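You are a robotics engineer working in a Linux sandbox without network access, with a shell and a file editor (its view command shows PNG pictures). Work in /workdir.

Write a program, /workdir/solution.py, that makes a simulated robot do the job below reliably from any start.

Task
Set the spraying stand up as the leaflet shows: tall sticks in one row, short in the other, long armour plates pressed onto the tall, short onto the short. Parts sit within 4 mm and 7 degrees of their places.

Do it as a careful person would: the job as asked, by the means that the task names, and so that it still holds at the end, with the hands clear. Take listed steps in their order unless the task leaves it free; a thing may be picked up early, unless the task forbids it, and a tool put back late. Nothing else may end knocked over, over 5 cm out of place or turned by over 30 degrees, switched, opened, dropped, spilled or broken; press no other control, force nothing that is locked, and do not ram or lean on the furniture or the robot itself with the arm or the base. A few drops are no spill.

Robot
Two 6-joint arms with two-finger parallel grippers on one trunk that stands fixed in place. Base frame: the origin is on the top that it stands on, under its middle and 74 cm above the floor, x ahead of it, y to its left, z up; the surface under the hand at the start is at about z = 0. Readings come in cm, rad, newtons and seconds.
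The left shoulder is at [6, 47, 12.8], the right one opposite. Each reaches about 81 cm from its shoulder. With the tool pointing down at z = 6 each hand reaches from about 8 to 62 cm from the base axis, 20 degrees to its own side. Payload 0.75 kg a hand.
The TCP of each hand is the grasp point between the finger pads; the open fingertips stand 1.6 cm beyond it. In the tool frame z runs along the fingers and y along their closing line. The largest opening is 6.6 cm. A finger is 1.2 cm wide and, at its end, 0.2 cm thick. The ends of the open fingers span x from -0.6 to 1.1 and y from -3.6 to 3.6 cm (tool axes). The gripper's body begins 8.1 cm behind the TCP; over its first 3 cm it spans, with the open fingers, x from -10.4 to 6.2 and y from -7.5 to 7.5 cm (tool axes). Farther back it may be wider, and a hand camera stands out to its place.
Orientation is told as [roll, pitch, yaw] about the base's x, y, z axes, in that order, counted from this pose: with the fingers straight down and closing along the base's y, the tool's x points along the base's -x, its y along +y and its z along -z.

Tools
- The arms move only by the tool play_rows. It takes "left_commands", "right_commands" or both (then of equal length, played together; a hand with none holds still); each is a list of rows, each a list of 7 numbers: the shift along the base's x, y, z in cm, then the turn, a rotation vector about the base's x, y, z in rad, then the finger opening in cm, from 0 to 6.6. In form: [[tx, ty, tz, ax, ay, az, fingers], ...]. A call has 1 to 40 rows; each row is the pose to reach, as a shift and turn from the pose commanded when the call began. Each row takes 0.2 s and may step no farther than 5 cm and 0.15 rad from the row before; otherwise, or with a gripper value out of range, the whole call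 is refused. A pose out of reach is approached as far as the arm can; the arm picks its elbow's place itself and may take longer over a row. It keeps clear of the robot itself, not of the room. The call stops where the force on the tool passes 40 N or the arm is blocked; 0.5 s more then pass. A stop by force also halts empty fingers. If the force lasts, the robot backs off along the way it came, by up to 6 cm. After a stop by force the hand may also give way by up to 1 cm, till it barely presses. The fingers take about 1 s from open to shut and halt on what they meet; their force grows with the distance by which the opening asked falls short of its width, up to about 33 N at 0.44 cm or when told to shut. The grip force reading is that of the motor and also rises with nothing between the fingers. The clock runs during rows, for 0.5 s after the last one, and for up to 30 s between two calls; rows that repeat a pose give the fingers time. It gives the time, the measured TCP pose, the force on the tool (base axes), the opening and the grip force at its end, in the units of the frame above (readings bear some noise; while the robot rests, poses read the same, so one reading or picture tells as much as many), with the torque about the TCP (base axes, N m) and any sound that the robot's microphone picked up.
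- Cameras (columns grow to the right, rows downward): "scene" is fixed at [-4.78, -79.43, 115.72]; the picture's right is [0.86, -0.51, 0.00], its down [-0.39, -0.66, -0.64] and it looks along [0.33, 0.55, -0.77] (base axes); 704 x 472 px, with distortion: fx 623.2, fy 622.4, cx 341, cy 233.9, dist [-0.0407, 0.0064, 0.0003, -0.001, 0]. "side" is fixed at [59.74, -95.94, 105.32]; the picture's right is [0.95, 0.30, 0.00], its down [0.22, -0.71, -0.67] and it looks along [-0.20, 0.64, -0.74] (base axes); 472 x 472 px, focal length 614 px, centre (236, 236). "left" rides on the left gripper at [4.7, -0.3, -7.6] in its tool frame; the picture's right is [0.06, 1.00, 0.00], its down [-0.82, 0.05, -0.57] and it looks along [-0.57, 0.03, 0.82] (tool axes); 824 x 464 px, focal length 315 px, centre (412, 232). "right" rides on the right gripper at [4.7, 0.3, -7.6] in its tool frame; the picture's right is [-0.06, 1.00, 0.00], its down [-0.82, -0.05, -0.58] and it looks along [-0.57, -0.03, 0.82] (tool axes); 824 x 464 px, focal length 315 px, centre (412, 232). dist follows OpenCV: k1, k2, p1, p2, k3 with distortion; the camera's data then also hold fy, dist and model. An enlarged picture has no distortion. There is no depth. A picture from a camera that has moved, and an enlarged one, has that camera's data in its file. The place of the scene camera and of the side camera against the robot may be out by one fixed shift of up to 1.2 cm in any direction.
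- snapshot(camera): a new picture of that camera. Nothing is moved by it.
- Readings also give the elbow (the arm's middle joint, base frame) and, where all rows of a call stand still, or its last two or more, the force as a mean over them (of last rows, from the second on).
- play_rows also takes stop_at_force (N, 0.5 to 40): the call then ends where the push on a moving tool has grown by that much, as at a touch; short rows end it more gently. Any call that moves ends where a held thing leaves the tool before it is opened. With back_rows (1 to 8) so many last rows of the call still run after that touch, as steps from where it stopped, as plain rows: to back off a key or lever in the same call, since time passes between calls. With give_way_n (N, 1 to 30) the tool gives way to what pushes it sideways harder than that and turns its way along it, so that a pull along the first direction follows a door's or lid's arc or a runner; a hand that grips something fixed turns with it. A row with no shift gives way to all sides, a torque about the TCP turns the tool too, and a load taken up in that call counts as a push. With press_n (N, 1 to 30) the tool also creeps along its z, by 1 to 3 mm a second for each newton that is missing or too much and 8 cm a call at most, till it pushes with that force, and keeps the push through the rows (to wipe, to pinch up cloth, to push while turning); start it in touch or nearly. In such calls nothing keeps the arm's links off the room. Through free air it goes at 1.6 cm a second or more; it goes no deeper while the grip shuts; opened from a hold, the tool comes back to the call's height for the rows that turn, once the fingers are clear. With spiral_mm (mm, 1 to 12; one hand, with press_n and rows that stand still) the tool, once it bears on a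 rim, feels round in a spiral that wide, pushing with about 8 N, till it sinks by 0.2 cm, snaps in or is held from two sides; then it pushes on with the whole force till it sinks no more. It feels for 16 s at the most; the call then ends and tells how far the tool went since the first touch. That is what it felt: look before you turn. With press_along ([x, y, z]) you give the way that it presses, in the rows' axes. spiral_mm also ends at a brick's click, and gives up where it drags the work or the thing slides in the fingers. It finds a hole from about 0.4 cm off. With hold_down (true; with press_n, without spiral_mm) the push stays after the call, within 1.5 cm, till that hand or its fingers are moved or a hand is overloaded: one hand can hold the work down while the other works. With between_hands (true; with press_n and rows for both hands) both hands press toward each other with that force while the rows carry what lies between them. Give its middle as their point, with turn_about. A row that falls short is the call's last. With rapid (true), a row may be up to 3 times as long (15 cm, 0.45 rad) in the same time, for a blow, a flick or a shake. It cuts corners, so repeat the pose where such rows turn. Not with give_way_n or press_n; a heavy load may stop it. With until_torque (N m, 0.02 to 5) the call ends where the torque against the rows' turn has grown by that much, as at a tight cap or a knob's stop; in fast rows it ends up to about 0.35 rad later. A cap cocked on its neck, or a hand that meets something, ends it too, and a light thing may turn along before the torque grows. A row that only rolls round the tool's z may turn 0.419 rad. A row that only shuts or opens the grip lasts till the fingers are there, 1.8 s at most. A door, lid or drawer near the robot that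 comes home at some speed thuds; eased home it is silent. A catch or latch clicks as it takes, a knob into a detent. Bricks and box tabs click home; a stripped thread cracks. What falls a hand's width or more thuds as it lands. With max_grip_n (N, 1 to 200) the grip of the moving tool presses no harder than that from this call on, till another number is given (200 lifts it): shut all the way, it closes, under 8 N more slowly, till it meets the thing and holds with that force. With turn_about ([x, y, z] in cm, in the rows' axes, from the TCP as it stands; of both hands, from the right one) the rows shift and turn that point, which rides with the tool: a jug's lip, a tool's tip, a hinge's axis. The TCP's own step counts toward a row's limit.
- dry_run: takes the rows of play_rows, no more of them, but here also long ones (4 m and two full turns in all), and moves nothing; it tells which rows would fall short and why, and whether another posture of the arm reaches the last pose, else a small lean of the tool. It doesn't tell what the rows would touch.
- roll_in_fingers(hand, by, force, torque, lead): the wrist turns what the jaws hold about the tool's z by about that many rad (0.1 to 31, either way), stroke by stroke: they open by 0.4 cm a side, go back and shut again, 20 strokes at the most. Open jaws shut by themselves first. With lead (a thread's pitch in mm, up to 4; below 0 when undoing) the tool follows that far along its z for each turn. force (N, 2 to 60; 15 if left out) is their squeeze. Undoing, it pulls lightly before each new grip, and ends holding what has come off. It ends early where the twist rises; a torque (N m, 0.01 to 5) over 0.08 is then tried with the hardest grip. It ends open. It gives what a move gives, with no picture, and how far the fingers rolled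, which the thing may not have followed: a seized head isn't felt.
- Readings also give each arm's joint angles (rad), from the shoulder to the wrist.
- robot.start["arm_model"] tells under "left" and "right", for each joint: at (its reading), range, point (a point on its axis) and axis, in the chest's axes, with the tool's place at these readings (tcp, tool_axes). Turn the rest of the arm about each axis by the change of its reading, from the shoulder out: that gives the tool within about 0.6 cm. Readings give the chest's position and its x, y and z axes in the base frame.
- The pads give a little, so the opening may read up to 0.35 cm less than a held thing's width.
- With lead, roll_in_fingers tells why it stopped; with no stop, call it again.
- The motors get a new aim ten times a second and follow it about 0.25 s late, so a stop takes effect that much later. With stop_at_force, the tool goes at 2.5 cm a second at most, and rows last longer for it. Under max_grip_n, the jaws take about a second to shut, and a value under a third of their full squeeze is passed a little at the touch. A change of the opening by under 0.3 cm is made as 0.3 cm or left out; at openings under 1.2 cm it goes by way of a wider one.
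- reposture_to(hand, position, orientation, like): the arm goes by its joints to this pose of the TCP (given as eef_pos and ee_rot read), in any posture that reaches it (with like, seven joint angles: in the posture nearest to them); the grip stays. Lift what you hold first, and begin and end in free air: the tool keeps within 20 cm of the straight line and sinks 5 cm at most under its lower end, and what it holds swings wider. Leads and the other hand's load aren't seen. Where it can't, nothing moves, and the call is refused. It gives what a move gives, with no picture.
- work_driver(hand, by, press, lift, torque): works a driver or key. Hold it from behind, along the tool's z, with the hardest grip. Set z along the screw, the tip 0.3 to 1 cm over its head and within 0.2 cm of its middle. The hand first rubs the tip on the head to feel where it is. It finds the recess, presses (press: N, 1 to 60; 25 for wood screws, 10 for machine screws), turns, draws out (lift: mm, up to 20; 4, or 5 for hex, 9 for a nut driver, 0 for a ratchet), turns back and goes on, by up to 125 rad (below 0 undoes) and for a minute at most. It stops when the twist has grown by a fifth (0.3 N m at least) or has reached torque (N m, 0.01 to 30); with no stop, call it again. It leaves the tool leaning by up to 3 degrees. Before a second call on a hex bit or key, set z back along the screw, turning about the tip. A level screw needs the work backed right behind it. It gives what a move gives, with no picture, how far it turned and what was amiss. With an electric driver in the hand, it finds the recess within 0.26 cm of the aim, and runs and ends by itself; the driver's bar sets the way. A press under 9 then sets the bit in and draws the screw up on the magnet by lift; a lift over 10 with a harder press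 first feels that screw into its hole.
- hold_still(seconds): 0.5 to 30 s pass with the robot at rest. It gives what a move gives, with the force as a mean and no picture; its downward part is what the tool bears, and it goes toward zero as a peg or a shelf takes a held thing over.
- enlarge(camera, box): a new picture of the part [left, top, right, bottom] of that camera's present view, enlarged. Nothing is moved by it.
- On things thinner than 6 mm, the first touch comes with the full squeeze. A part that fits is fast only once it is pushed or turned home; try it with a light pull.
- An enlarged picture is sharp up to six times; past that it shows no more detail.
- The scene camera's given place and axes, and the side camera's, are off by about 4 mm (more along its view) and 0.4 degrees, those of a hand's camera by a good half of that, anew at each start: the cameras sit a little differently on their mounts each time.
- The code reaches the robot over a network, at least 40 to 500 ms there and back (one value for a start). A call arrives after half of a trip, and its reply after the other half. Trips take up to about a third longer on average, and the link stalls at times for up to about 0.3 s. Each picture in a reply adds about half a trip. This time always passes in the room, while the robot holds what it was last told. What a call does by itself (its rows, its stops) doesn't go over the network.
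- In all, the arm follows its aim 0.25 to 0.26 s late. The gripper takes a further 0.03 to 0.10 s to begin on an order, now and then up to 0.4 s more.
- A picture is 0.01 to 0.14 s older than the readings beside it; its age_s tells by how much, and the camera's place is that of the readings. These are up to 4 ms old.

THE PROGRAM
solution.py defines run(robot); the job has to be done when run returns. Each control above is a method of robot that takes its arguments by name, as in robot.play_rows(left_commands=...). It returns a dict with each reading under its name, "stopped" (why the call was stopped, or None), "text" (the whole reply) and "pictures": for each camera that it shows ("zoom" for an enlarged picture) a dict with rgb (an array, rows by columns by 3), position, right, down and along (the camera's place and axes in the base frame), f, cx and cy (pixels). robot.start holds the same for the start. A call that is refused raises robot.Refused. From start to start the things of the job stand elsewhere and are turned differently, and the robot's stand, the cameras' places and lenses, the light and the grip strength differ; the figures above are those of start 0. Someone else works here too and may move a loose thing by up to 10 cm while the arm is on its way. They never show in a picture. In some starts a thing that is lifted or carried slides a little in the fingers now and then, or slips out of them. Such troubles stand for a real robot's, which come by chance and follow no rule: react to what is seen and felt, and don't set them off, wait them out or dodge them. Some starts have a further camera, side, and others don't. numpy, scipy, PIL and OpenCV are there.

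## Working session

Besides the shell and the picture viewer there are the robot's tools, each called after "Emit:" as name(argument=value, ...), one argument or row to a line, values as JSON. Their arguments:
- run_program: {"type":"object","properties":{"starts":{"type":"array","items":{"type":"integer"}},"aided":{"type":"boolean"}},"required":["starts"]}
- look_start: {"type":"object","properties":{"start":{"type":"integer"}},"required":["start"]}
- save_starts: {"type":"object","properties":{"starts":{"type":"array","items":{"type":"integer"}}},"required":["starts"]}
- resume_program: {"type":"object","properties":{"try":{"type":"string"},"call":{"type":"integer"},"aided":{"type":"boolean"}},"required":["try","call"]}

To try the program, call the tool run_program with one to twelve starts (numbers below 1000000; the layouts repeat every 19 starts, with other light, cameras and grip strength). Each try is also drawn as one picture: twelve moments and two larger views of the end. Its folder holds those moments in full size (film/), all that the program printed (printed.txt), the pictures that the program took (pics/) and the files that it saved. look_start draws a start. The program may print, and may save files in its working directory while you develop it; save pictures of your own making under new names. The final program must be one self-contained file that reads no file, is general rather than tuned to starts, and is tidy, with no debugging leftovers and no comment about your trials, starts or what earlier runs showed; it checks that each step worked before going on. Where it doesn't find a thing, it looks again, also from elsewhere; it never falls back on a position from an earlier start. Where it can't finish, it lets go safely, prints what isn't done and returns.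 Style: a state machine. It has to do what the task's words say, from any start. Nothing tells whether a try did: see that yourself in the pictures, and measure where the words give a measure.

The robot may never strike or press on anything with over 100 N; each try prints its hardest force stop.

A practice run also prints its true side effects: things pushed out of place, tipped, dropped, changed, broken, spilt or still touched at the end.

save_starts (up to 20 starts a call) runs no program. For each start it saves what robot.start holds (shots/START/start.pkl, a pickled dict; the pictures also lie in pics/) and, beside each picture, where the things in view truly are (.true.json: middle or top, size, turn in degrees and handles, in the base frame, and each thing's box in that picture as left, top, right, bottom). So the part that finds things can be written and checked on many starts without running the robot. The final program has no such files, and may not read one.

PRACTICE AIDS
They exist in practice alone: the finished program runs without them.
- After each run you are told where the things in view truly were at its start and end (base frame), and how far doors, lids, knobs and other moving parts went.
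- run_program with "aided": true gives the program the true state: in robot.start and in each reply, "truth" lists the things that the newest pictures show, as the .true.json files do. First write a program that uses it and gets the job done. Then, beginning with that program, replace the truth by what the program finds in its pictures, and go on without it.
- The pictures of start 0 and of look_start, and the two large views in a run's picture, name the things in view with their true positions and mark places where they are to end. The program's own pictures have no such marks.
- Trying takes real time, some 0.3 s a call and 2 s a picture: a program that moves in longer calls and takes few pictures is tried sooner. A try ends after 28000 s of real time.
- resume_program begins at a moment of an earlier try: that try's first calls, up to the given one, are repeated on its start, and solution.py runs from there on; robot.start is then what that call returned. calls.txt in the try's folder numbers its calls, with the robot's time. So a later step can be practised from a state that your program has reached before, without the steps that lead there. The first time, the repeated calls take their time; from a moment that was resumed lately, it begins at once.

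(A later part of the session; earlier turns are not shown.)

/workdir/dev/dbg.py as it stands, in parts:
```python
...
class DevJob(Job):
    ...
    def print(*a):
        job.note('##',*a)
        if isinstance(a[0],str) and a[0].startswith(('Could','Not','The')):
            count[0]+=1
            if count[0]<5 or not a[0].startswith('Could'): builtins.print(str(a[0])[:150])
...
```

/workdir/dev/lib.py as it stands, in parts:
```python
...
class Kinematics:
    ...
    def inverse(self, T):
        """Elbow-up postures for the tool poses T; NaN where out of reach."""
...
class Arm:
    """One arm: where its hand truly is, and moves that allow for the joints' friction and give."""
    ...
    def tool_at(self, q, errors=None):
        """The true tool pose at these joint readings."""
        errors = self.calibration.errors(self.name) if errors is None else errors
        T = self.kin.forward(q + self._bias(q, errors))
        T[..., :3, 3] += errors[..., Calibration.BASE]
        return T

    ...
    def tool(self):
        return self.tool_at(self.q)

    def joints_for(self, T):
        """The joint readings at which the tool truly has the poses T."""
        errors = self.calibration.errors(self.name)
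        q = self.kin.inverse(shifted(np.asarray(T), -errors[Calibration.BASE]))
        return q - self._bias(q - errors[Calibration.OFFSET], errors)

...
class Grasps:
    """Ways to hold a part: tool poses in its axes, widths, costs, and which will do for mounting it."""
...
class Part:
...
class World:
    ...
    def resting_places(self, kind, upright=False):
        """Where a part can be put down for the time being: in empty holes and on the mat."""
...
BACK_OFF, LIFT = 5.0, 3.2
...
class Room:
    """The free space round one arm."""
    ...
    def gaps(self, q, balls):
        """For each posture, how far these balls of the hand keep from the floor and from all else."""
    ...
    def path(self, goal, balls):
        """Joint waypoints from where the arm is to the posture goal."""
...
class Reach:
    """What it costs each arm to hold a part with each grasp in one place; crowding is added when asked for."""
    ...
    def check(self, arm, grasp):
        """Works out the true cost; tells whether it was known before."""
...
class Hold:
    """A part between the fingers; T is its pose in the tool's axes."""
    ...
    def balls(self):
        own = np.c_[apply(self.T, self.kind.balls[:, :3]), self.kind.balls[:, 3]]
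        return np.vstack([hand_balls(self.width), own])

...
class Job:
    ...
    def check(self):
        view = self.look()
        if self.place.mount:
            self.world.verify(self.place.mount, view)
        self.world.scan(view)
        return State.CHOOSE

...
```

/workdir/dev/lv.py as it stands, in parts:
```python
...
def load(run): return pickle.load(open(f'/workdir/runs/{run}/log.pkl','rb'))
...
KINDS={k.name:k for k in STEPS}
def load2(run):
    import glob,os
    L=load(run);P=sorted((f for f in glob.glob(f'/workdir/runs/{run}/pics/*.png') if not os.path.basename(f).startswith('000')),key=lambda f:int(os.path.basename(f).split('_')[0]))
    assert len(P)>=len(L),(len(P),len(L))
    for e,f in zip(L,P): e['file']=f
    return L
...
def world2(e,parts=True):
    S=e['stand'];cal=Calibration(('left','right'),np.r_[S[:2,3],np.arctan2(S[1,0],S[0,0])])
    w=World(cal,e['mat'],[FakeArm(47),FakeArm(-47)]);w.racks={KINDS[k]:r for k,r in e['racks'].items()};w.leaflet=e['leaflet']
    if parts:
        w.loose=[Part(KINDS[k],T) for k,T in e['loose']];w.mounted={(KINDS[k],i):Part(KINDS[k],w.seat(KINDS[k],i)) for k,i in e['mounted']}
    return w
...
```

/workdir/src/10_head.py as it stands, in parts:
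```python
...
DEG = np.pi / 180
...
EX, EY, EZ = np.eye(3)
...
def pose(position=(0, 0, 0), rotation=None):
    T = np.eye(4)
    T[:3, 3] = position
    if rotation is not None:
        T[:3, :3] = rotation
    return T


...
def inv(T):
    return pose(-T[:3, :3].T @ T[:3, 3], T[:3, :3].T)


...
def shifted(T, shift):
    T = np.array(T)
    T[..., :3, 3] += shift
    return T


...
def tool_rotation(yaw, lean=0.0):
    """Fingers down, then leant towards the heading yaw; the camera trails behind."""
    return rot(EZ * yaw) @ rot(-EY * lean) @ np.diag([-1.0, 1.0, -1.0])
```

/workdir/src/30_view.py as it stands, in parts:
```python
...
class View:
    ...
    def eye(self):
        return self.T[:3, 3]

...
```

```bash
cd /workdir; cat dev/lv.py; cat dev/c9.py dev/c13.py dev/c5.py; cat v/a1.txt | head -80; nproc; free -g
```

```text
import pickle,numpy as np,sys,cv2,json,time
sys.path.insert(0,'/workdir/dev')
from lib import *
np.set_printoptions(precision=2,suppress=True,linewidth=200)
def mkview(e):
    v=View(e['p'],e['bal']);v.T=e['T'];v.tool=e['tool'];v.raw=e['p']['rgb'];v.tag=e.get('tag','');v.e=e
    if e['p']['f']<400: v.hide_fingers(e['opening'])
    return v
def load(run): return pickle.load(open(f'/workdir/runs/{run}/log.pkl','rb'))
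def sheet(ims,n=2,scale=1,name='z'):
    ims=list(ims)
    while len(ims)%n: ims.append(ims[0]*0)
    im=np.vstack([np.hstack(ims[i:i+n]) for i in range(0,len(ims),n)])
    if scale!=1: im=cv2.resize(im,None,fx=scale,fy=scale,interpolation=cv2.INTER_AREA)
    cv2.imwrite(f'/workdir/v/{name}.png',im[:,:,::-1])
def drawbox(im,v,T,half,col=(0,255,0),k=1,o=(0,0)):
    import itertools
    C=np.array(list(itertools.product((-1,1),repeat=3)))
    for i in range(8):
        for j in range(i):
            if np.abs(C[i]-C[j]).sum()==2:
                p=(v.project(apply(T,np.linspace(C[i],C[j],12)*half))-o+0.5)*k-0.5;p=p[np.isfinite(p).all(1)&(np.abs(p)<5000).all(1)]
                if len(p)>1: cv2.polylines(im,[(p*16).astype(np.int32)],False,col,1,cv2.LINE_AA,4)
def truth(s):
    import re
    out=[];on=False
    for l in open('/workdir/v/a1.txt'):
        if l.startswith('start'): on=int(l.split()[1])==s%19;continue
        if on:
            m=re.match(r'\s*(\w+) .*?(\w+) (\[.*?\]) (\[.*?\]) (\S+) (\S+)',l);out.append((m[1]+' '+m[2],np.array(eval(m[3])),float(m[5]),float(m[6]),eval(m[4])))
    return out
def mkworld(L):
    S=L[-1]['stand'];cal=Calibration(('left','right'),np.r_[S[:2,3],np.arctan2(S[1,0],S[0,0])])
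    return World(cal,L[0]['mat'],[(6,47,0),(6,-47,0)])
KINDS={k.name:k for k in STEPS}
def load2(run):
    import glob,os
    L=load(run);P=sorted((f for f in glob.glob(f'/workdir/runs/{run}/pics/*.png') if not os.path.basename(f).startswith('000')),key=lambda f:int(os.path.basename(f).split('_')[0]))
    assert len(P)>=len(L),(len(P),len(L))
    for e,f in zip(L,P): e['file']=f
    return L
def view2(e):
    p=json.load(open(e['file'][:-3]+'json'));p['rgb']=cv2.imread(e['file'])[:,:,::-1]
    v=View(p,e['bal']);v.T=e['T'];v.tool=e['tool'];v.raw=np.ascontiguousarray(p['rgb']);v.e=e;v.marks=e['marks'];v.hide_fingers(e['opening']);v.blend_label(e['mat']);return v
class FakeArm:
    def __init__(s,y): s.kin=type('K',(),dict(shoulder=np.array([6,y,12.8])))
def world2(e,parts=True):
    S=e['stand'];cal=Calibration(('left','right'),np.r_[S[:2,3],np.arctan2(S[1,0],S[0,0])])
    w=World(cal,e['mat'],[FakeArm(47),FakeArm(-47)]);w.racks={KINDS[k]:r for k,r in e['racks'].items()};w.leaflet=e['leaflet']
    if parts:
        w.loose=[Part(KINDS[k],T) for k,T in e['loose']];w.mounted={(KINDS[k],i):Part(KINDS[k],w.seat(KINDS[k],i)) for k,i in e['mounted']}
    return w
def to_true(e,start):
    T=truth(start);m=np.mean([t[1][:2] for t in T if 'stick' in t[0]],0)-[8.65,0]
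    return flat_pose(*m,0)@inv(e['mat'])
def tname(t): n=t['name'].split();return n[0]+' '+n[-1]
def crop_draw(v,centre,half,k,draw):
    c=v.project(centre);o=np.maximum((c-half).astype(int),0);im=np.zeros((2*half,2*half,3),np.uint8);a=v.raw[o[1]:o[1]+2*half,o[0]:o[0]+2*half];im[:a.shape[0],:a.shape[1]]=a
    im=cv2.resize(im,None,fx=k,fy=k,interpolation=cv2.INTER_CUBIC)
    def dots(P,col):
        for p in v.project(P):
            if np.isfinite(p).all(): cv2.circle(im,tuple(((p-o+.5)*k-.5).round().astype(int)),1,col,-1)
    draw(dots);return im
def outline_pts(kind,T,v): return apply(T,kind.outline(apply(inv(T),v.eye))[0])

def plot(x,y,c=None,xr=None,yr=None,title='',w=300,h=300):
    x,y=np.asarray(x,float),np.asarray(y,float);xr=xr or (np.nanmin(x),np.nanmax(x)+1e-9);yr=yr or (np.nanmin(y),np.nanmax(y)+1e-9)
    im=np.full((h,w,3),255,np.uint8);X=lambda v:int((v-xr[0])/(xr[1]-xr[0])*(w-1));Y=lambda v:int((yr[1]-v)/(yr[1]-yr[0])*(h-1))
    for v in np.linspace(*yr,9): cv2.line(im,(0,Y(v)),(w,Y(v)),(220,220,220))
    cv2.line(im,(X(0),0),(X(0),h),(150,150,150));cv2.line(im,(0,Y(0)),(w,Y(0)),(150,150,150));cv2.rectangle(im,(0,0),(w-1,h-1),(0,0,0))
    c=np.zeros(len(x)) if c is None else np.asarray(c,float);c=(c-c.min())/(np.ptp(c)+1e-9)
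    for a,b,k in zip(x,y,c):
        if np.isfinite(a+b): cv2.circle(im,(X(a),Y(np.clip(b,*yr))),2,(int(255*k),60,int(255-255*k)),-1)
    cv2.putText(im,f'{title} y{yr[0]:.3g}..{yr[1]:.3g}',(4,14),0,0.45,(0,0,0),1,cv2.LINE_AA);return im
from lv import *
# loose list vs truth per look; draws chosen looks
run,st=sys.argv[1],int(sys.argv[2]);L=load2(run);T=truth(st);prev=None
for i,e in enumerate(L[:int(sys.argv[3])]):
    if i<12: continue
    W=to_true(e,st);cur=[]
    for k,P in e['loose']:
        c=(W@P)[:3,3];t=min(T,key=lambda t:np.linalg.norm(t[1]-c));ok=np.linalg.norm(t[1]-c)<0.8
        cur.append(k[0]+k.split()[1][0]+('' if ok and t[0]==k else '!' if ok else '?')+f'({c[0]:.0f},{c[1]:.0f},{c[2]:.0f})')
    if prev is None: print(i,*cur)
    elif set(cur)!=set(prev): print(i-1,'+',*set(cur)-set(prev),'-',*set(prev)-set(cur))
    prev=cur
from lv import *
# replay scans of a run with the present code
def replay(run,st,upto,show=True):
    L=load2(run);w=world2(L[12],False);racks=w.racks;w.racks={};T=truth(st);W=to_true(L[0],st)
    V=[view2(e) for e in L[:upto] if e['marks'] and not e['hold']]
    for k,r in racks.items(): w.add_rack(k,r,V[:12])
    w.suspect();prev=[]
    for i,v in enumerate(V):
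        w.scan(v);cur=[]
        for p in w.loose:
            k=p.kind.name;c=(W@p.T)[:3,3];t=min(T,key=lambda t:np.linalg.norm(t[1]-c));ok=np.linalg.norm(t[1]-c)<0.8
            cur.append(k[0]+k.split()[1][0]+('' if ok and t[0]==k else '!' if ok else '?')+f'({t[1][0] if ok else c[0]:.0f},{t[1][1] if ok else c[1]:.0f})')
        if set(cur)!=set(prev) and show and i>0: print(i,'+',*set(cur)-set(prev),'-',*set(prev)-set(cur))
        prev=cur
    print([w.missing(k) for k in STEPS],[c for c in cur if '!' in c or '?' in c]);return w
if __name__=='__main__': replay(sys.argv[1],int(sys.argv[2]),int(sys.argv[3]))
from lv import *
# usage: run start i j ... : held part vs truth
run,st=sys.argv[1],int(sys.argv[2]);L=load2(run);ims=[]
for i in map(int,sys.argv[3:]):
    e=L[i];v=view2(e);W=to_true(e,st);kind=KINDS[e['hold'][0]]
    ts=[t for t in e['truth'] or [] if tname(t)==kind.name]
    t=min(ts,key=lambda t:np.linalg.norm(apply(W,v.tool[:3,3])-t['centre'])) if ts else None
    H=L[i+1]['hold'] if L[i+1]['hold'] else e['hold'];T=v.tool@H[1]
    print(i,e['state'],'marks',e['marks'],'est',(W@T)[:3,3],'tilt %.1f'%np.degrees(np.arccos(T[2,2])),'true',t and (t['centre'],t['tilt']),'stand',(W@e['stand'])[:2,3],'%.2f'%np.degrees((W@e['stand'])[1,0]),'tool',(W@v.tool)[:3,3])
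    def dr(d):
        d(outline_pts(kind,T,v),(0,255,0))
        for h in apply(e['stand'],HOLES): d(circle(h,RING_RADIUS,16)[0],(255,0,255))
    ims.append(crop_draw(v,apply(T,-kind.half*EZ*0.5),100,2,dr))
sheet(ims,4)
start 0 ['scene', 'right', 'left', 'side'] [33.21, 11.79, 22.5] [34.92, -22.87, 24.94] [-0.01, 0.01, 12.8] [6.0, 47.0, 0.0] [6.0, -47.0, 0.0] [ -4.78 -79.43 115.72] (472, 704, 3) 623.2 (464, 824, 3) 314.8
    long bent armour plate [15.6, -7.0, 0.7] [4.4, 1.8, 1.3] -141.0 0 [0.0, 1.3]
    long bent armour plate [25.6, 23.4, 1.5] [4.4, 1.8, 1.3] 119.0 0 [0.8, 2.1]
    long bent armour plate [35.1, 4.6, 1.5] [4.4, 1.8, 1.3] -14.0 0 [0.8, 2.1]
    long bent armour plate [48.5, 31.5, 1.0] [4.4, 1.8, 1.3] -19.0 30 [0.0, 2.0]
    short bent armour plate [23.2, -6.7, 1.5] [3.0, 1.8, 1.3] 99.0 0 [0.8, 2.1]
    short bent armour plate [27.6, -32.7, 1.5] [3.0, 1.8, 1.3] 81.0 0 [0.8, 2.1]
    short bent armour plate [38.7, -24.5, 1.5] [3.0, 1.8, 1.3] 83.0 0 [0.8, 2.1]
    short bent armour plate [46.2, -48.2, 1.5] [3.0, 1.8, 1.3] 133.0 0 [0.8, 2.1]
    short painting stick [44.0, -44.0, 4.6] [1.2, 1.2, 6.9] -90.0 0 [1.1, 8.0]
    short painting stick [44.0, -39.0, 4.6] [1.2, 1.2, 6.9] -90.0 0 [1.1, 8.0]
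    short painting stick [44.0, -34.0, 4.6] [1.2, 1.2, 6.9] -90.0 0 [1.1, 8.0]
    short painting stick [44.0, -29.0, 4.6] [1.2, 1.2, 6.9] -90.0 0 [1.1, 8.0]
    tall painting stick [44.0, 9.0, 6.1] [1.2, 1.2, 9.9] -90.0 0 [1.1, 11.0]
    tall painting stick [44.0, 14.0, 6.1] [1.2, 1.2, 9.9] -90.0 0 [1.1, 11.0]
    tall painting stick [44.0, 19.0, 6.1] [1.2, 1.2, 9.9] -90.0 0 [1.1, 11.0]
    tall painting stick [44.0, 24.0, 6.1] [1.2, 1.2, 9.9] -90.0 0 [1.1, 11.0]
start 1 ['scene', 'right', 'left', 'side'] [34.58, 6.7, 24.51] [31.23, -16.4, 22.6] [0.01, -0.0, 12.8] [6.0, 47.0, 0.0] [6.0, -47.0, 0.0] [ 61.81 -59.32  79.2 ] (472, 704, 3) 465.9 (464, 824, 3) 314.8
    long bent armour plate [19.0, -15.4, 1.1] [4.4, 1.8, 1.3] -20.0 12 [0.0, 2.3]
    long bent armour plate [29.9, 9.1, 1.5] [4.4, 1.8, 1.3] 1.0 0 [0.8, 2.1]
    long bent armour plate [36.6, 22.6, 1.5] [4.4, 1.8, 1.3] -140.0 0 [0.8, 2.1]
    long bent armour plate [39.4, 10.6, 1.5] [4.4, 1.8, 1.3] -24.0 0 [0.8, 2.1]
    short bent armour plate [23.0, -36.0, 1.5] [3.0, 1.8, 1.3] 29.0 0 [0.8, 2.1]
    short bent armour plate [23.4, -22.9, 1.5] [3.0, 1.8, 1.3] -75.0 0 [0.8, 2.1]
    short bent armour plate [30.9, -42.6, 1.5] [3.0, 1.8, 1.3] -150.0 0 [0.8, 2.1]
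    short bent armour plate [40.9, -22.0, 1.5] [3.0, 1.8, 1.3] 89.0 0 [0.8, 2.1]
    short painting stick [44.0, -39.0, 4.6] [1.2, 1.2, 6.9] -90.0 0 [1.1, 8.0]
    short painting stick [44.0, -34.0, 4.6] [1.2, 1.2, 6.9] -90.0 0 [1.1, 8.0]
    short painting stick [44.0, -29.0, 4.6] [1.2, 1.2, 6.9] -90.0 0 [1.1, 8.0]
    short painting stick [44.0, -24.0, 4.6] [1.2, 1.2, 6.9] -90.0 0 [1.1, 8.0]
    tall painting stick [44.0, 14.0, 6.1] [1.2, 1.2, 9.9] -90.0 0 [1.1, 11.0]
    tall painting stick [44.0, 19.0, 6.1] [1.2, 1.2, 9.9] -90.0 0 [1.1, 11.0]
    tall painting stick [44.0, 24.0, 6.1] [1.2, 1.2, 9.9] -90.0 0 [1.1, 11.0]
    tall painting stick [44.0, 29.0, 6.1] [1.2, 1.2, 9.9] -90.0 0 [1.1, 11.0]
start 2 ['scene', 'right', 'left', 'side'] [32.47, 13.9, 27.45] [32.43, -14.01, 27.05] [0.0, 0.01, 12.8] [6.0, 47.0, 0.0] [6.0, -47.0, 0.0] [  24.01 -109.2   150.31] (472, 704, 3) 623.2 (464, 824, 3) 314.8
    long bent armour plate [21.2, 9.3, 1.5] [4.4, 1.8, 1.3] 76.0 0 [0.8, 2.1]
    long bent armour plate [25.2, 26.9, 1.5] [4.4, 1.8, 1.3] -85.0 0 [0.8, 2.1]
    long bent armour plate [31.5, 5.7, 1.5] [4.4, 1.8, 1.3] -90.0 0 [0.8, 2.1]
    long bent armour plate [42.5, 36.6, 1.0] [4.4, 1.8, 1.3] 13.0 26 [0.0, 2.0]
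    short bent armour plate [17.2, -32.3, 0.7] [3.0, 1.8, 1.3] -89.0 0 [0.0, 1.3]
    short bent armour plate [24.2, -7.6, 1.5] [3.0, 1.8, 1.3] -27.0 0 [0.8, 2.1]
    short bent armour plate [46.3, -19.3, 1.5] [3.0, 1.8, 1.3] -40.0 0 [0.8, 2.1]
    short bent armour plate [51.9, -45.4, 0.7] [3.0, 1.8, 1.3] 114.0 0 [0.0, 1.3]
    short painting stick [44.0, -39.0, 4.6] [1.2, 1.2, 6.9] -90.0 0 [1.1, 8.0]
    short painting stick [44.0, -34.0, 4.6] [1.2, 1.2, 6.9] -90.0 0 [1.1, 8.0]
    short painting stick [44.0, -29.0, 4.6] [1.2, 1.2, 6.9] -90.0 0 [1.1, 8.0]
    short painting stick [44.0, -24.0, 4.6] [1.2, 1.2, 6.9] -90.0 0 [1.1, 8.0]
    tall painting stick [44.0, 14.0, 6.1] [1.2, 1.2, 9.9] -90.0 0 [1.1, 11.0]
    tall painting stick [44.0, 19.0, 6.1] [1.2, 1.2, 9.9] -90.0 0 [1.1, 11.0]
    tall painting stick [44.0, 24.0, 6.1] [1.2, 1.2, 9.9] -90.0 0 [1.1, 11.0]
    tall painting stick [44.0, 29.0, 6.1] [1.2, 1.2, 9.9] -90.0 0 [1.1, 11.0]
start 3 ['scene', 'right', 'left', 'side'] [32.36, 14.07, 26.65] [33.83, -10.1, 22.46] [-0.01, -0.01, 12.8] [6.0, 47.0, 0.0] [6.0, -47.0, 0.0] [-16.12 -56.08  66.99] (472, 704, 3) 549.7 (464, 824, 3) 314.8
    long bent armour plate [22.7, 22.3, 1.5] [4.4, 1.8, 1.3] 138.0 0 [0.8, 2.1]
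    long bent armour plate [27.0, 1.4, 1.5] [4.4, 1.8, 1.3] 35.0 0 [0.8, 2.1]
    long bent armour plate [31.6, 37.7, 1.5] [4.4, 1.8, 1.3] 63.0 0 [0.8, 2.1]
    long bent armour plate [48.3, 16.0, 1.5] [4.4, 1.8, 1.3] 71.0 0 [0.8, 2.1]
    short bent armour plate [24.0, -25.1, 1.5] [3.0, 1.8, 1.3] -17.0 0 [0.8, 2.1]
    short bent armour plate [26.1, 8.8, 1.5] [3.0, 1.8, 1.3] 76.0 0 [0.8, 2.1]
    short bent armour plate [44.5, -14.8, 1.5] [3.0, 1.8, 1.3] -143.0 0 [0.8, 2.1]
    short bent armour plate [51.5, -30.3, 1.0] [3.0, 1.8, 1.3] -89.0 29 [0.0, 2.0]
    short painting stick [44.0, -34.0, 4.6] [1.2, 1.2, 6.9] -90.0 0 [1.1, 8.0]
    short painting stick [44.0, -29.0, 4.6] [1.2, 1.2, 6.9] -90.0 0 [1.1, 8.0]
    short painting stick [44.0, -24.0, 4.6] [1.2, 1.2, 6.9] -90.0 0 [1.1, 8.0]
    short painting stick [44.0, -19.0, 4.6] [1.2, 1.2, 6.9] -90.0 0 [1.1, 8.0]
    tall painting stick [44.0, 19.0, 6.1] [1.2, 1.2, 9.9] -90.0 0 [1.1, 11.0]
    tall painting stick [44.0, 24.0, 6.1] [1.2, 1.2, 9.9] -90.0 0 [1.1, 11.0]
    tall painting stick [44.0, 29.0, 6.1] [1.2, 1.2, 9.9] -90.0 0 [1.1, 11.0]
    tall painting stick [44.0, 34.0, 6.1] [1.2, 1.2, 9.9] -90.0 0 [1.1, 11.0]
start 4 ['scene', 'right', 'left', 'side'] [31.91, 14.98, 22.58] [33.56, -10.83, 22.58] [-0.0, -0.01, 12.81] [6.0, 47.0, 0.0] [6.0, -47.0, 0.0] [ 53.03 -50.95  91.55] (472, 704, 3) 424.8 (464, 824, 3) 314.8
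    long bent armour plate [23.6, 12.1, 1.5] [4.4, 1.8, 1.3] -68.0 0 [0.8, 2.1]
    long bent armour plate [25.0, 31.0, 1.5] [4.4, 1.8, 1.3] -83.0 0 [0.8, 2.1]
    long bent armour plate [48.5, 29.0, 1.5] [4.4, 1.8, 1.3] -104.0 0 [0.8, 2.1]
    long bent armour plate [48.8, 10.3, 1.5] [4.4, 1.8, 1.3] 17.0 0 [0.8, 2.1]
    short bent armour plate [20.7, -29.8, 1.5] [3.0, 1.8, 1.3] -22.0 0 [0.8, 2.1]
    short bent armour plate [21.2, -11.2, 1.5] [3.0, 1.8, 1.3] 87.0 0 [0.8, 2.1]
    short bent armour plate [32.4, 0.0, 1.5] [3.0, 1.8, 1.3] -25.0 0 [0.8, 2.1]
    short bent armour plate [48.1, -40.4, 1.5] [3.0, 1.8, 1.3] -4.0 0 [0.8, 2.1]
    short painting stick [44.0, -39.0, 4.6] [1.2, 1.2, 6.9] -90.0 0 [1.1, 8.0]
    short painting stick [44.0, -34.0, 4.6] [1.2, 1.2, 6.9] -90.0 0 [1.1, 8.0]
    short painting stick [44.0, -29.0, 4.6] [1.2, 1.2, 6.9] -90.0 0 [1.1, 8.0]
2
               total        used        free      shared  buff/cache   available
Mem:               3           0           3           0           0           3
Swap:              0           0           0
```

```bash
cd /workdir; tail -62 runs/016_start6/trace.txt | cut -c1-220; ls runs/016_start6
```

```text
INSERT>RELEASE call 315-319 look 91 t 551.7 cpu 0.2  hold [0.55 0.02 1.69] found 0.85 seen 1.00 miss [0.24 0.08]
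RELEASE>CHECK call 319-321 look 91 t 556.0 cpu 0.0 
CHECK>CHOOSE call 321-322 look 92 t None cpu 0.2 [ 0.    0.04  0.01 -0.23 -0.14 -0.42]False
CHOOSE>APPROACH call 322-322 look 92 t None cpu 0.0 right short stick [ 38.86 -24.58   4.64] up[0. 0. 1.] w1.2 -> 4 cost 2.3 z[ 0.19  0.18 -0.97]
APPROACH>GRIP call 322-324 look 93 t None cpu 0.2 
GRIP>CARRY call 324-332 look 94 t 575.1 cpu 0.1 
CARRY>ALIGN call 332-334 look 95 t 579.2 cpu 0.2  hold [0.32 0.01 1.31] found 0.82 seen 1.00 miss [0.18 3.22]
ALIGN>INSERT call 334-340 look 98 t None cpu 0.6  hold [0.31 0.01 1.27] found 0.80 seen 1.00 miss [0.11 1.62]
INSERT>RELEASE call 340-345 look 99 t 592.3 cpu 0.2  hold [0.3  0.02 1.29] found 0.85 seen 1.00 miss [ 0.1  -0.01]
RELEASE>CHECK call 345-347 look 99 t 596.7 cpu 0.0 
CHECK>CHOOSE call 347-348 look 100 t None cpu 0.2 [-0.04  0.03  0.02  0.07  0.03 -0.55]False
CHOOSE>APPROACH call 348-348 look 100 t None cpu 0.7 left short plate [26.47 -1.64  1.44] up[-0.  0.  1.] w1.8 -> 7 cost 3.4 z[-0. -0. -1.]
APPROACH>GRIP call 348-352 look 101 t None cpu 0.5 
GRIP>CARRY call 352-357 look 102 t 619.0 cpu 0.3 
CARRY>ALIGN call 357-359 look 103 t 622.5 cpu 0.2  hold [0.04 0.08 1.15] found 0.74 seen 1.00 miss [0.24 3.35]
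ALIGN>PRESS call 359-367 look 106 t None cpu 0.8  hold [0.02 0.08 1.17] found 0.61 seen 1.00 miss [0.02 1.17]
PRESS>RELEASE call 367-382 look 107 t None cpu 0.4  hold [0.04 0.07 1.09] found 0.60 seen 1.00 miss [0.09 0.08]
RELEASE>CHECK call 382-384 look 107 t 656.7 cpu 0.0 
CHECK>CHOOSE call 384-385 look 108 t None cpu 0.2 [0.   0.   0.   0.   0.   0.12]False
CHOOSE>THUMB call 385-385 look 108 t None cpu 0.0 
THUMB>CHECK call 385-400 look 109 t 680.5 cpu 0.2 
CHECK>CHOOSE call 400-401 look 110 t None cpu 0.1 [0.   0.   0.   0.   0.   0.13]True
CHOOSE>APPROACH call 401-401 look 110 t None cpu 0.4 right short plate [ 22.8  -20.53   1.44] up[0. 0. 1.] w1.8 -> 6 cost 3.2 z[ 0.1   0.09 -0.99]
APPROACH>GRIP call 401-404 look 111 t None cpu 0.5 
GRIP>CARRY call 404-410 look 112 t 700.4 cpu 0.4 
CARRY>ALIGN call 410-412 look 113 t 704.8 cpu 0.1  hold [0.09 0.   1.34] found 0.86 seen 1.00 miss [0.2  2.55]
ALIGN>PRESS call 412-416 look 115 t None cpu 0.2  hold [0.09 0.01 1.33] found 0.88 seen 1.00 miss [0.05 1.32]
PRESS>RELEASE call 416-429 look 115 t 727.0 cpu 0.1  hold [0.09 0.01 1.33] found 0.88 seen 1.00 miss [ 0.13 -0.02]
RELEASE>CHECK call 429-431 look 115 t 730.9 cpu 0.0 
CHECK>CHOOSE call 431-432 look 116 t None cpu 0.1 [0.   0.   0.   0.   0.   0.02]True
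CHOOSE>APPROACH call 432-432 look 116 t None cpu 0.2 right short plate [ 25.97 -34.75   1.46] up[0. 0. 1.] w1.8 -> 4 cost 3.0 z[-0.  0. -1.]
APPROACH>GRIP call 432-434 look 117 t None cpu 0.4 
GRIP>CARRY call 434-440 look 118 t 747.7 cpu 0.3 
CARRY>ALIGN call 440-442 look 119 t 751.1 cpu 0.1  hold [0.07 0.   1.14] found 1.00 seen 1.00 miss [0.16 2.27]
ALIGN>PRESS call 442-446 look 121 t None cpu 0.3  hold [0.08 0.   1.12] found 0.98 seen 1.00 miss [0.15 1.24]
PRESS>RELEASE call 446-455 look 121 t 768.1 cpu 0.0  hold [0.08 0.   1.12] found 0.98 seen 1.00 miss [ 0.08 -0.05]
RELEASE>CHECK call 455-457 look 121 t 772.2 cpu 0.0 
CHECK>CHOOSE call 457-458 look 122 t None cpu 0.5 [ 0.    0.    0.    0.    0.   -0.08]True
CHOOSE>APPROACH call 458-458 look 122 t None cpu 1.2 right short plate [ 13.94 -24.3    0.64] up[0. 0. 1.] w3.0 -> [19.5  -0.4   1.45] cost 7.2 z[ 0.36 -0.1  -0.93]
APPROACH>GRIP call 458-460 look 123 t None cpu 0.3 
GRIP>CARRY call 460-465 look 124 t 788.2 cpu 0.4 
## Could not bring the part over its place: there is no free way for the right arm
CARRY>RECOVER call 465-466 look 125 t None cpu 0.2  hold [0.09 0.01 1.96] found 0.98 seen 1.00 miss [24.34  2.33]
RECOVER>CARRY call 466-466 look 125 t None cpu 0.0  hold [0.09 0.01 1.96] found 0.98 seen 1.00 miss [24.34  2.33]
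## Could not bring the part over its place: there is no free way for the right arm
CARRY>RECOVER call 466-467 look 126 t None cpu 0.2  hold [0.09 0.01 1.96] found 0.97 seen 1.00 miss [24.33  2.35]
RECOVER>CARRY call 467-467 look 126 t None cpu 0.0  hold [0.09 0.01 1.96] found 0.97 seen 1.00 miss [24.33  2.35]
## Could not bring the part over its place: there is no free way for the right arm
CARRY>RECOVER call 467-468 look 127 t None cpu 0.2  hold [0.09 0.01 1.95] found 0.98 seen 1.00 miss [24.31  2.35]
RECOVER>CARRY call 468-468 look 127 t None cpu 0.0  hold [0.09 0.01 1.95] found 0.98 seen 1.00 miss [24.31  2.35]
## Could not bring the part over its place: there is no free way for the right arm
CARRY>RECOVER call 468-469 look 128 t None cpu 0.2  hold [0.09 0.01 1.95] found 0.98 seen 1.00 miss [24.3   2.36]
RECOVER>CARRY call 469-469 look 128 t None cpu 0.0  hold [0.09 0.01 1.95] found 0.98 seen 1.00 miss [24.3   2.36]
## Could not bring the part over its place: there is no free way for the right arm
CARRY>RECOVER call 469-470 look 129 t None cpu 0.2  hold [0.09 0.01 1.95] found 0.98 seen 1.00 miss [24.3   2.37]
RECOVER>CARRY call 470-470 look 129 t None cpu 0.0  hold [0.09 0.01 1.95] found 0.98 seen 1.00 miss [24.3   2.37]
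## Could not bring the part over its place: there is no free way for the right arm
CARRY>RECOVER call 470-471 look 130 t None cpu 0.2  hold [0.09 0.01 1.95] found 1.00 seen 1.00 miss [24.28  2.37]
## Could not get rid of a part that is held badly: there is no free way for the right arm
LAY_ASIDE>RECOVER call 471-471 look 130 t None cpu 0.3  hold [0.09 0.01 1.95] found 1.00 seen 1.00 miss [24.28  2.37]
## Not done: short plate 2
FINISH>FINISH call 471-473 look 130 t 798.7 cpu 0.0  hold [0.09 0.01 1.95] found 1.00 seen 1.00 miss [48.49 20.35]
calls.pkl
calls.txt
film
film.png
log.pkl
pics
printed.txt
solution.py
trace.txt
```

```bash
cd /workdir; cat dev/b3.py; cat runs/016_start6/printed.txt | head -60; python3 - <<'E'
import pickle
L=pickle.load(open('/workdir/runs/016_start6/log.pkl','rb'))
print(L[-1].keys()); print(L[100]['truth'][0])
E
```

```text
from lv import *
class Fake:
    def __init__(s,n): s.start=pickle.load(open(f'/workdir/shots/{n}/start.pkl','rb'))
def true_world(n):
    T=truth(n);tall=np.mean([t[1] for t in T if t[0]=='tall stick'],0);short=np.mean([t[1] for t in T if t[0]=='short stick'],0)
    m=(tall+short)[:2]/2-[8.65,0];r=Fake(n);cal=Calibration(('left','right'),np.r_[m+[6,0],0]);arms=[Arm(r,h,cal) for h in('left','right')]
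    w=World(cal,flat_pose(*m,0),arms);w.racks={TALL_STICK:pose([*tall[:2],1.75]),SHORT_STICK:pose([*short[:2],1.75])}
    w.leaflet=w.mat@pose((17.5,0,0))
    K={k.name:k for k in STEPS}
    for name,c,yaw,tilt,ft in T:
        k=K[name];R=rot(EZ*yaw*DEG);c=c.copy()
        if tilt==90: R=R@rot(EX*90*DEG)
        elif tilt:
            d=c[:2]-m;e=np.abs(d)-MAT_HALF;i=e.argmax();out=np.eye(3)[i]*np.sign(d[i]);R=rot(np.cross(EZ,out)*tilt*DEG)@R
        elif 'plate' in name: c[2]=ft[0]+.65
        w.loose.append(Part(k,pose(c,R)))
    return w
def park(a): a.q=a.kin.inverse(pose(a.kin.shoulder+(26,0,12),tool_rotation(0,10*DEG)))
def yl(T):
    z=T[:3,2];x=T[:3,0];y=T[:3,1];h=np.arctan2(-y[0],y[1]);d=np.array([np.cos(h),np.sin(h),0]);return f'{h/DEG:.0f}/{np.arctan2(z@d,-z[2])/DEG:.0f}'
if __name__=='__main__':
  for n in map(int,sys.argv[1:]):
    w=true_world(n);print('==',n,w.mat[:2,3]);t0=time.time()
    for a in w.arms: park(a)
    for kind in STEPS:
        target=None;out=[]
        while w.open_places(kind):
            P=Planner(w,kind,[p for p in w.loose if p.kind is kind])
            legs=[(P.route([pl]),pl) for pl in w.open_places(kind) if target in(None,pl.mount)]
            ok=[l for l in legs if l[0]]
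            if not ok: out.append('STUCK '+str([p.centre for p in w.loose if p.kind is kind]));break
            leg,pl=max(ok,key=lambda l:l[0].cost);target=pl.mount
            R=Reach([Room(w,leg.arm,leg.part)],kind,leg.place,Grasps([(leg.grasp,leg.width,0,True)]),kind.SETTLING if not(leg.place.mount or leg.place.in_hole) else(0,));R.check(0,0)
            out.append(f"{leg.arm.name[0]}({leg.part.centre[0]:.0f},{leg.part.centre[1]:.0f}){yl(leg.part.T@leg.grasp)}{'L' if leg.width>2 else ''}>{leg.place.mount[1] if leg.place.mount else np.round(leg.place.T[:2,3]).astype(int)}:{yl(R.choices[0,0][0]@leg.grasp) if R.choices[0,0] else None} c{leg.cost:.1f}")
            if leg.place.mount: w.loose.remove(leg.part);w.mounted[leg.place.mount]=leg.part;target=None
            else: leg.part.T=leg.place.T
        print(' ',' | '.join(out))
    print('  t',round(time.time()-t0))
Could not bring the part over its place: there is no free way for the right arm
Could not bring the part over its place: there is no free way for the right arm
Could not bring the part over its place: there is no free way for the right arm
Could not bring the part over its place: there is no free way for the right arm
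Not done: short plate 2
real 1485 cpu 42 troubles 7
dict_keys(['state', 'call', 'arm', 'T', 'tool', 'q', 'opening', 'marks', 'stand', 'mat', 'bal', 'racks', 'leaflet', 'loose', 'mounted', 'hold', 'target', 'truth', 'x'])
{'name': 'tall painting stick', 'centre': [39.3, -8.1, 6.5], 'size': [1.2, 1.2, 9.9], 'yaw': -157.0, 'tilt': 0, 'foot_top_z': [1.5, 11.4]}
```

View /workdir/runs/016_start6/film.png

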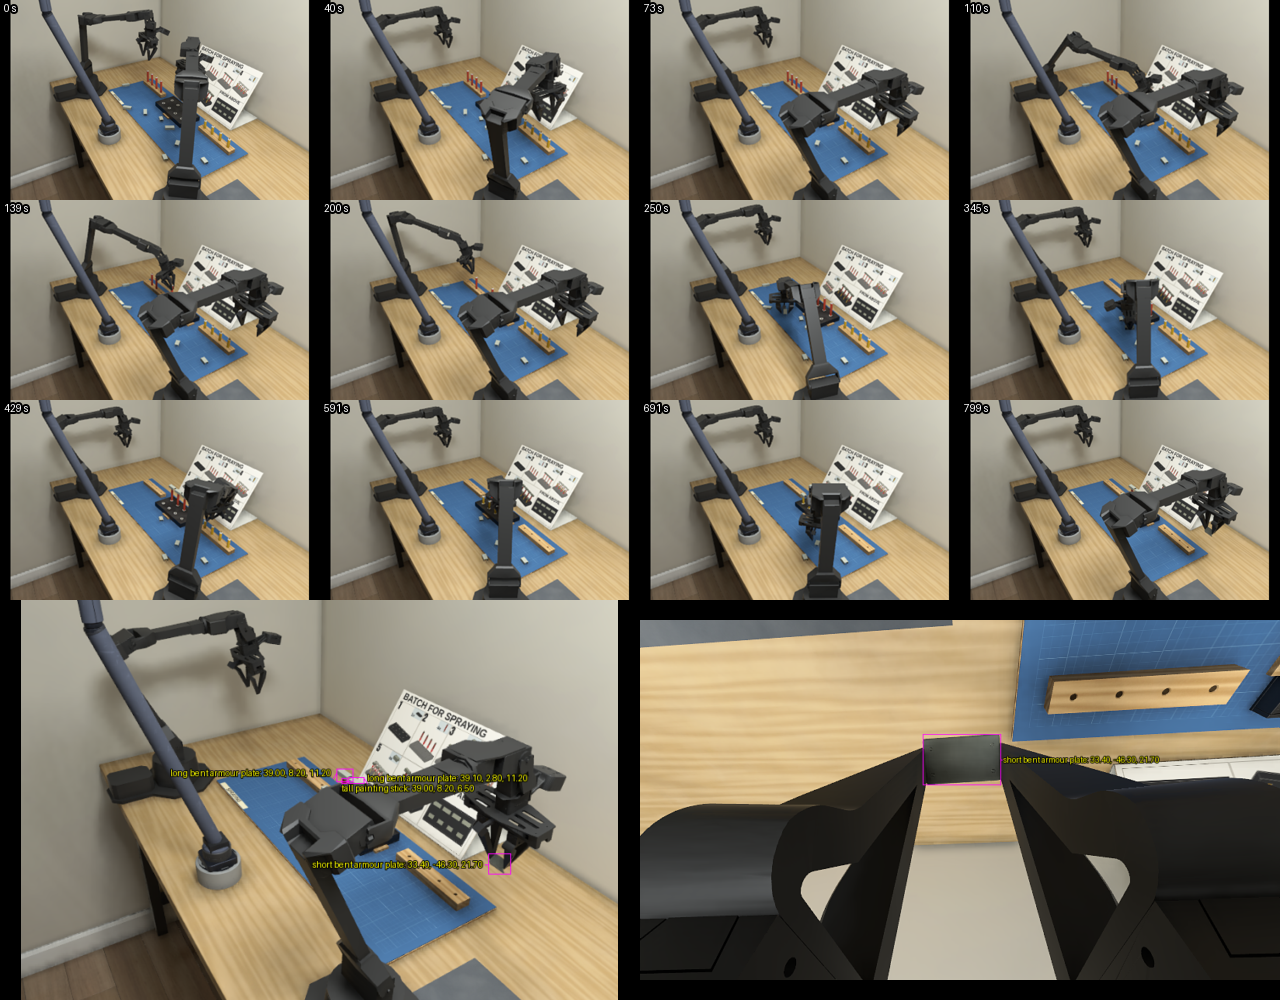

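```bash
cd /workdir/dev; cat >> lv.py <<'E'
class FakeRobot:
    def __init__(s,n): s.start=pickle.load(open(f'/workdir/shots/{n%19}/start.pkl','rb'))
def world3(e,st):
    """world with real arms at a log entry"""
    w=world2(e);w.calibration.x=e['x'].copy();r=FakeRobot(st);w.arms=[Arm(r,h,w.calibration) for h in('left','right')]
    for a in w.arms: a.q=a.kin.inverse(pose(a.kin.shoulder+(27,0,11),tool_rotation(0,10*DEG)))
    a=w.arms[e['arm']=='right'];a.q=e['q'];a.opening=e['opening'];return w,a
def yl(T):
    z=T[:3,2];y=T[:3,1];h=np.arctan2(-y[0],y[1]);d=np.array([np.cos(h),np.sin(h),0]);return f'{h/DEG:.0f}/{np.arctan2(z@d,-z[2])/DEG:.0f}'
E
cat > d1.py <<'E'
from lv import *
L=load2('016_start6');e=L[125];w,a=world3(e,6);kind=KINDS[e['hold'][0]]
h=Hold(a,Part(kind,a.tool@e['hold'][1]),e['hold'][2]);print(a.q,a.tool[:3,3],yl(a.tool),e['opening'])
room=Room(w,a);g=Grasps([(inv(h.T),h.width,0.,h.firm)])
for place in w.resting_places(kind)[:4]:
    r=Reach([room],kind,place,g,kind.SETTLING);r.check(0,0);print(place.T[:3,3],r.best)
    if np.isfinite(r.best[0,0]):
        goal=a.joints_for(shifted(r.choices[0,0][0]@inv(h.T),LIFT*EZ));print('goal',goal,yl(a.tool_at(goal)))
        for lift in (0,.12,.25,.45):
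            up=np.eye(6)[1]*a.kin.signs[1]*lift;wp=[a.q,a.q+up,goal+up,goal]
            q=np.vstack([np.linspace(x,y,12) for x,y in zip(wp,wp[1:])]);f,o=room.gaps(q,h.balls());print(lift,np.round(f,1).min(),np.round(o,1))
        break
E
python3 d1.py
```

```text
[ 1.59 -0.1   2.37 -0.49  1.03 -0.98] [ 13.14 -23.83   5.56] 164/-23 2.9
[19.5  -0.4   1.45] [[0.31]]
goal [1.25 0.32 1.74 0.14 0.75 2.74] -90/-21
0 1.9 [3. 3. 3. 3. 3. 3. 3. 3. 3. 3. 3. 3. 3. 3. 3. 3. 3. 3. 3. 3. 3. 3. 3. 3. 3. 3. 3. 3. 3. 3. 3. 3. 3. 3. 3. 3.]
0.12 2.4 [3. 3. 3. 3. 3. 3. 3. 3. 3. 3. 3. 3. 3. 3. 3. 3. 3. 3. 3. 3. 3. 3. 3. 3. 3. 3. 3. 3. 3. 3. 3. 3. 3. 3. 3. 3.]
0.25 2.4 [3. 3. 3. 3. 3. 3. 3. 3. 3. 3. 3. 3. 3. 3. 3. 3. 3. 3. 3. 3. 3. 3. 3. 3. 3. 3. 3. 3. 3. 3. 3. 3. 3. 3. 3. 3.]
0.45 2.4 [3. 3. 3. 3. 3. 3. 3. 3. 3. 3. 3. 3. 3. 3. 3. 3. 3. 3. 3. 3. 3. 3. 3. 3. 3. 3. 3. 3. 3. 3. 3. 3. 3. 3. 3. 3.]
```

```bash
cd /workdir/dev; cat > d1.py <<'E'
from lv import *
L=load2('016_start6');e=L[125];w,a=world3(e,6);kind=KINDS[e['hold'][0]]
h=Hold(a,Part(kind,a.tool@e['hold'][1]),e['hold'][2]);print(a.q,a.tool[:3,3],yl(a.tool),e['opening'])
room=Room(w,a);g=Grasps([(inv(h.T),h.width,0.,h.firm)])
for place in w.resting_places(kind)[:6]:
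    r=Reach([room],kind,place,g,kind.SETTLING);r.check(0,0);print(place.T[:3,3],r.best)
    if np.isfinite(r.best[0,0]):
        goal=a.joints_for(shifted(r.choices[0,0][0]@inv(h.T),LIFT*EZ));print('goal',goal,yl(a.tool_at(goal)))
        try: print(len(room.path(goal,h.balls())))
        except Trouble as t:
          print(t)
          for lift in (0,.45):
            up=np.eye(6)[1]*a.kin.signs[1]*lift;wp=[a.q,a.q+up,goal+up,goal]
            q=np.vstack([np.linspace(x,y,12) for x,y in zip(wp,wp[1:])]);f,o=room.gaps(q,h.balls());print(lift,np.round(f,1).min(),np.round(o,1))
print(a.kin.limits)
E
python3 d1.py
```

```text
[ 1.59 -0.1   2.37 -0.49  1.03 -0.98] [ 13.14 -23.83   5.56] 164/-23 2.9
[19.5  -0.4   1.45] [[0.31]]
goal [1.25 0.32 1.74 0.14 0.75 2.74] -90/-21
2
[19.5  -0.4   1.45] [[0.18]]
goal [ 1.41  0.76  0.98 -0.28  1.67 -0.65] 120/-21
3
[19.5  -0.4   1.45] [[0.16]]
goal [ 1.45  0.63  1.22 -0.38  1.43 -1.06] 150/-21
there is no free way for the right arm
0 2.4 [ 3.   3.   3.   3.   3.   3.   3.   3.   3.   3.   3.   3.   3.   3.   3.   3.   3.   0.7 -1.5 -1.5 -0.8  0.   1.5  3.   3.   3.   3.   3.   3.   3.   3.   3.   3.   3.   3.   3. ]
0.45 2.4 [ 3.   3.   3.   3.   3.   3.   3.   3.   3.   3.   3.   3.   3.   3.   3.   3.   3.   3.   3.   1.3 -0.3 -0.6  0.1  0.8  0.8  1.   1.1  1.3  1.6  2.   2.3  2.6  2.9  3.   3.   3. ]
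[19.5  -0.4   1.45] [[0.93]]
goal [1.26 0.56 1.29 0.05 1.33 1.27] -0/-6
1
[19.5  -0.4   1.45] [[0.26]]
goal [ 1.43  0.38  1.65 -0.39  0.9  -2.02] -150/-21
1
[19.5  -0.4   1.45] [[0.31]]
goal [ 1.35  0.32  1.75 -0.18  0.73 -2.73] -120/-21
1
[[-3.05  3.05]
 [-1.82  1.22]
 [ 0.03  3.11]
 [-3.05  3.05]
 [-1.83  2.2 ]
 [-3.05  3.05]]
```

```bash
cd /workdir/dev; cat > d2.py <<'E'
from lv import *
# changes of mounted plates' true yaw, and any truth changes of things not targeted
run=sys.argv[1];L=load(run);last={}
for i,e in enumerate(L):
    for t in e['truth'] or []:
        c=t['centre']
        if 'plate' in t['name'] and (abs(c[2]-11.2)<.25 or abs(c[2]-8.2)<.25) and t['tilt']<3:
            key=(t['name'][0],round(c[0]/2.7),round(c[1]/2.7));y=(t['yaw']%180)-90
            if key not in last or abs(last[key][0]-y)>1.5: print(i,e['state'],e['arm'],t['name'][:5],c,y,'prev seen',last.get(key,(0,0))[1], 'tool',e['tool'][:3,3],yl(e['tool']))
            last[key]=y,i
E
for s in 6 3 9 5 1 2; do echo == $s; python3 d2.py 016_start$s; done
```

```text
== 6
48 CHECK right long  [39.1, -2.7, 11.2] 0.0 prev seen 0 tool [39.37 -4.62 17.16] 90/14
55 CHECK left long  [39.1, 2.8, 11.2] 1.0 prev seen 0 tool [39.58  2.35 17.46] -89/6
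61 CHECK right long  [39.2, -8.0, 11.2] 0.0 prev seen 0 tool [39.07 -8.18 17.44] 90/-1
67 CHECK left long  [39.3, -8.0, 11.2] 9.0 prev seen 66 tool [39.34  7.07 17.38] -90/-1
67 CHECK left long  [39.1, 2.8, 11.2] 5.0 prev seen 66 tool [39.34  7.07 17.38] -90/-1
67 CHECK left long  [39.2, -2.6, 11.2] -5.0 prev seen 0 tool [39.34  7.07 17.38] -90/-1
67 CHECK left long  [39.0, 8.2, 11.2] 1.0 prev seen 0 tool [39.34  7.07 17.38] -90/-1
107 CHECK left short [33.6, 8.1, 8.3] 1.0 prev seen 0 tool [33.73  6.66 14.05] -89/-7
115 CHECK right short [33.7, 2.6, 8.2] 1.0 prev seen 0 tool [34.19  1.38 14.45] 90/8
121 CHECK right short [33.9, -8.2, 8.2] 1.0 prev seen 0 tool [34.2  -8.51 14.13] 91/-0
== 3
49 CHECK left long  [44.1, 2.8, 11.2] 0.0 prev seen 0 tool [44.25  5.8  17.23] 90/-23
60 CHECK right long  [44.2, -8.0, 11.2] -1.0 prev seen 0 tool [44.41 -8.39 17.83] 90/7
66 CHECK left long  [44.1, -2.6, 11.2] 0.0 prev seen 0 tool [44.38  1.33 17.46] 90/-29
73 CHECK left long  [44.2, 8.2, 11.2] 1.0 prev seen 0 tool [44.06 11.58 16.84] -89/22
109 ALIGN left short [39.0, 2.6, 11.1] 1.0 prev seen 0 tool [38.98  3.27 12.23] -89/8
123 CHECK left short [38.7, 8.1, 8.2] 0.0 prev seen 0 tool [38.81  8.05 14.24] -90/1
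136 CHECK right short [38.7, -2.7, 8.2] -1.0 prev seen 0 tool [38.8  -3.11 13.77] 90/7
== 9
54 CHECK left long  [39.1, 2.8, 11.2] 0.0 prev seen 0 tool [39.5   4.92 17.76] -90/14
61 CHECK right long  [39.2, -2.6, 11.2] 0.0 prev seen 0 tool [39.95 -2.4  18.85] 90/9
69 PRESS left long  [38.9, -7.8, 11.4] 1.0 prev seen 0 tool [39.44 -6.41 12.73] 91/-29
72 CHECK right long  [39.2, -8.0, 11.2] 0.0 prev seen 0 tool [39.73 -8.03 17.81] 90/-0
79 CHECK left long  [39.1, 8.2, 11.2] 0.0 prev seen 0 tool [39.37 11.53 16.84] 90/-23
117 CHECK right short [33.7, 8.0, 8.2] 0.0 prev seen 0 tool [33.92  6.17 13.89] 90/22
129 CHECK right short [33.8, -8.2, 8.2] 0.0 prev seen 0 tool [34.25 -7.67 13.92] 91/0
== 5
47 CHECK right long  [39.1, -2.8, 11.2] 0.0 prev seen 0 tool [39.34 -4.35 17.43] 90/14
53 CHECK left long  [39.1, -8.1, 11.2] -1.0 prev seen 0 tool [39.74 -3.84 15.74] 89/-34
78 CHECK left long  [39.1, 2.7, 11.2] 0.0 prev seen 0 tool [39.61  4.   17.04] -90/13
== 1
49 CHECK left long  [44.2, 3.2, 11.2] 0.0 prev seen 0 tool [44.16  7.04 16.78] 90/-23
55 CHECK right long  [44.2, -2.3, 11.2] 1.0 prev seen 0 tool [44.2  -3.08 16.71] 91/21
66 CHECK right long  [44.1, -7.7, 11.2] -1.0 prev seen 0 tool [43.66 -7.63 18.05] 90/7
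77 CHECK right long  [44.1, -13.1, 11.2] 0.0 prev seen 0 tool [ 44.06 -11.93  17.5 ] 90/-0
116 CHECK right short [38.7, 3.0, 8.2] 0.0 prev seen 0 tool [39.02  2.6  14.44] 90/14
123 CHECK right short [38.7, -2.4, 8.2] 0.0 prev seen 0 tool [39.01 -2.09 14.14] 90/7
129 CHECK right short [38.7, -13.2, 8.2] 0.0 prev seen 0 tool [ 38.76 -12.48  14.03] -90/-3
140 CHECK right short [38.7, -7.8, 8.2] 0.0 prev seen 0 tool [38.94 -6.57 13.8 ] 90/0
== 2
49 CHECK right long  [44.2, -2.3, 11.2] 0.0 prev seen 0 tool [42.91 -3.83 17.05] 90/22
55 CHECK left long  [44.2, 3.1, 11.2] 0.0 prev seen 0 tool [43.1   6.13 17.25] 90/-23
61 CHECK right long  [44.1, -13.1, 11.2] -1.0 prev seen 0 tool [ 43.44 -13.04  17.51] 90/8
72 CHECK right long  [44.1, -7.7, 11.2] 0.0 prev seen 0 tool [42.98 -8.03 17.41] 91/7
119 CHECK left short [38.7, 3.0, 8.3] -1.0 prev seen 0 tool [37.7   3.61 14.29] -90/1
121 CHECK left short [38.7, 3.0, 8.2] 2.0 prev seen 120 tool [37.69  4.25 14.3 ] -89/14
125 ALIGN right short [39.0, -2.4, 11.4] 0.0 prev seen 0 tool [38.04 -1.8  12.63] 90/8
148 CHECK right short [38.7, -13.2, 8.2] 0.0 prev seen 0 tool [ 37.84 -12.5   14.1 ] 90/1
```

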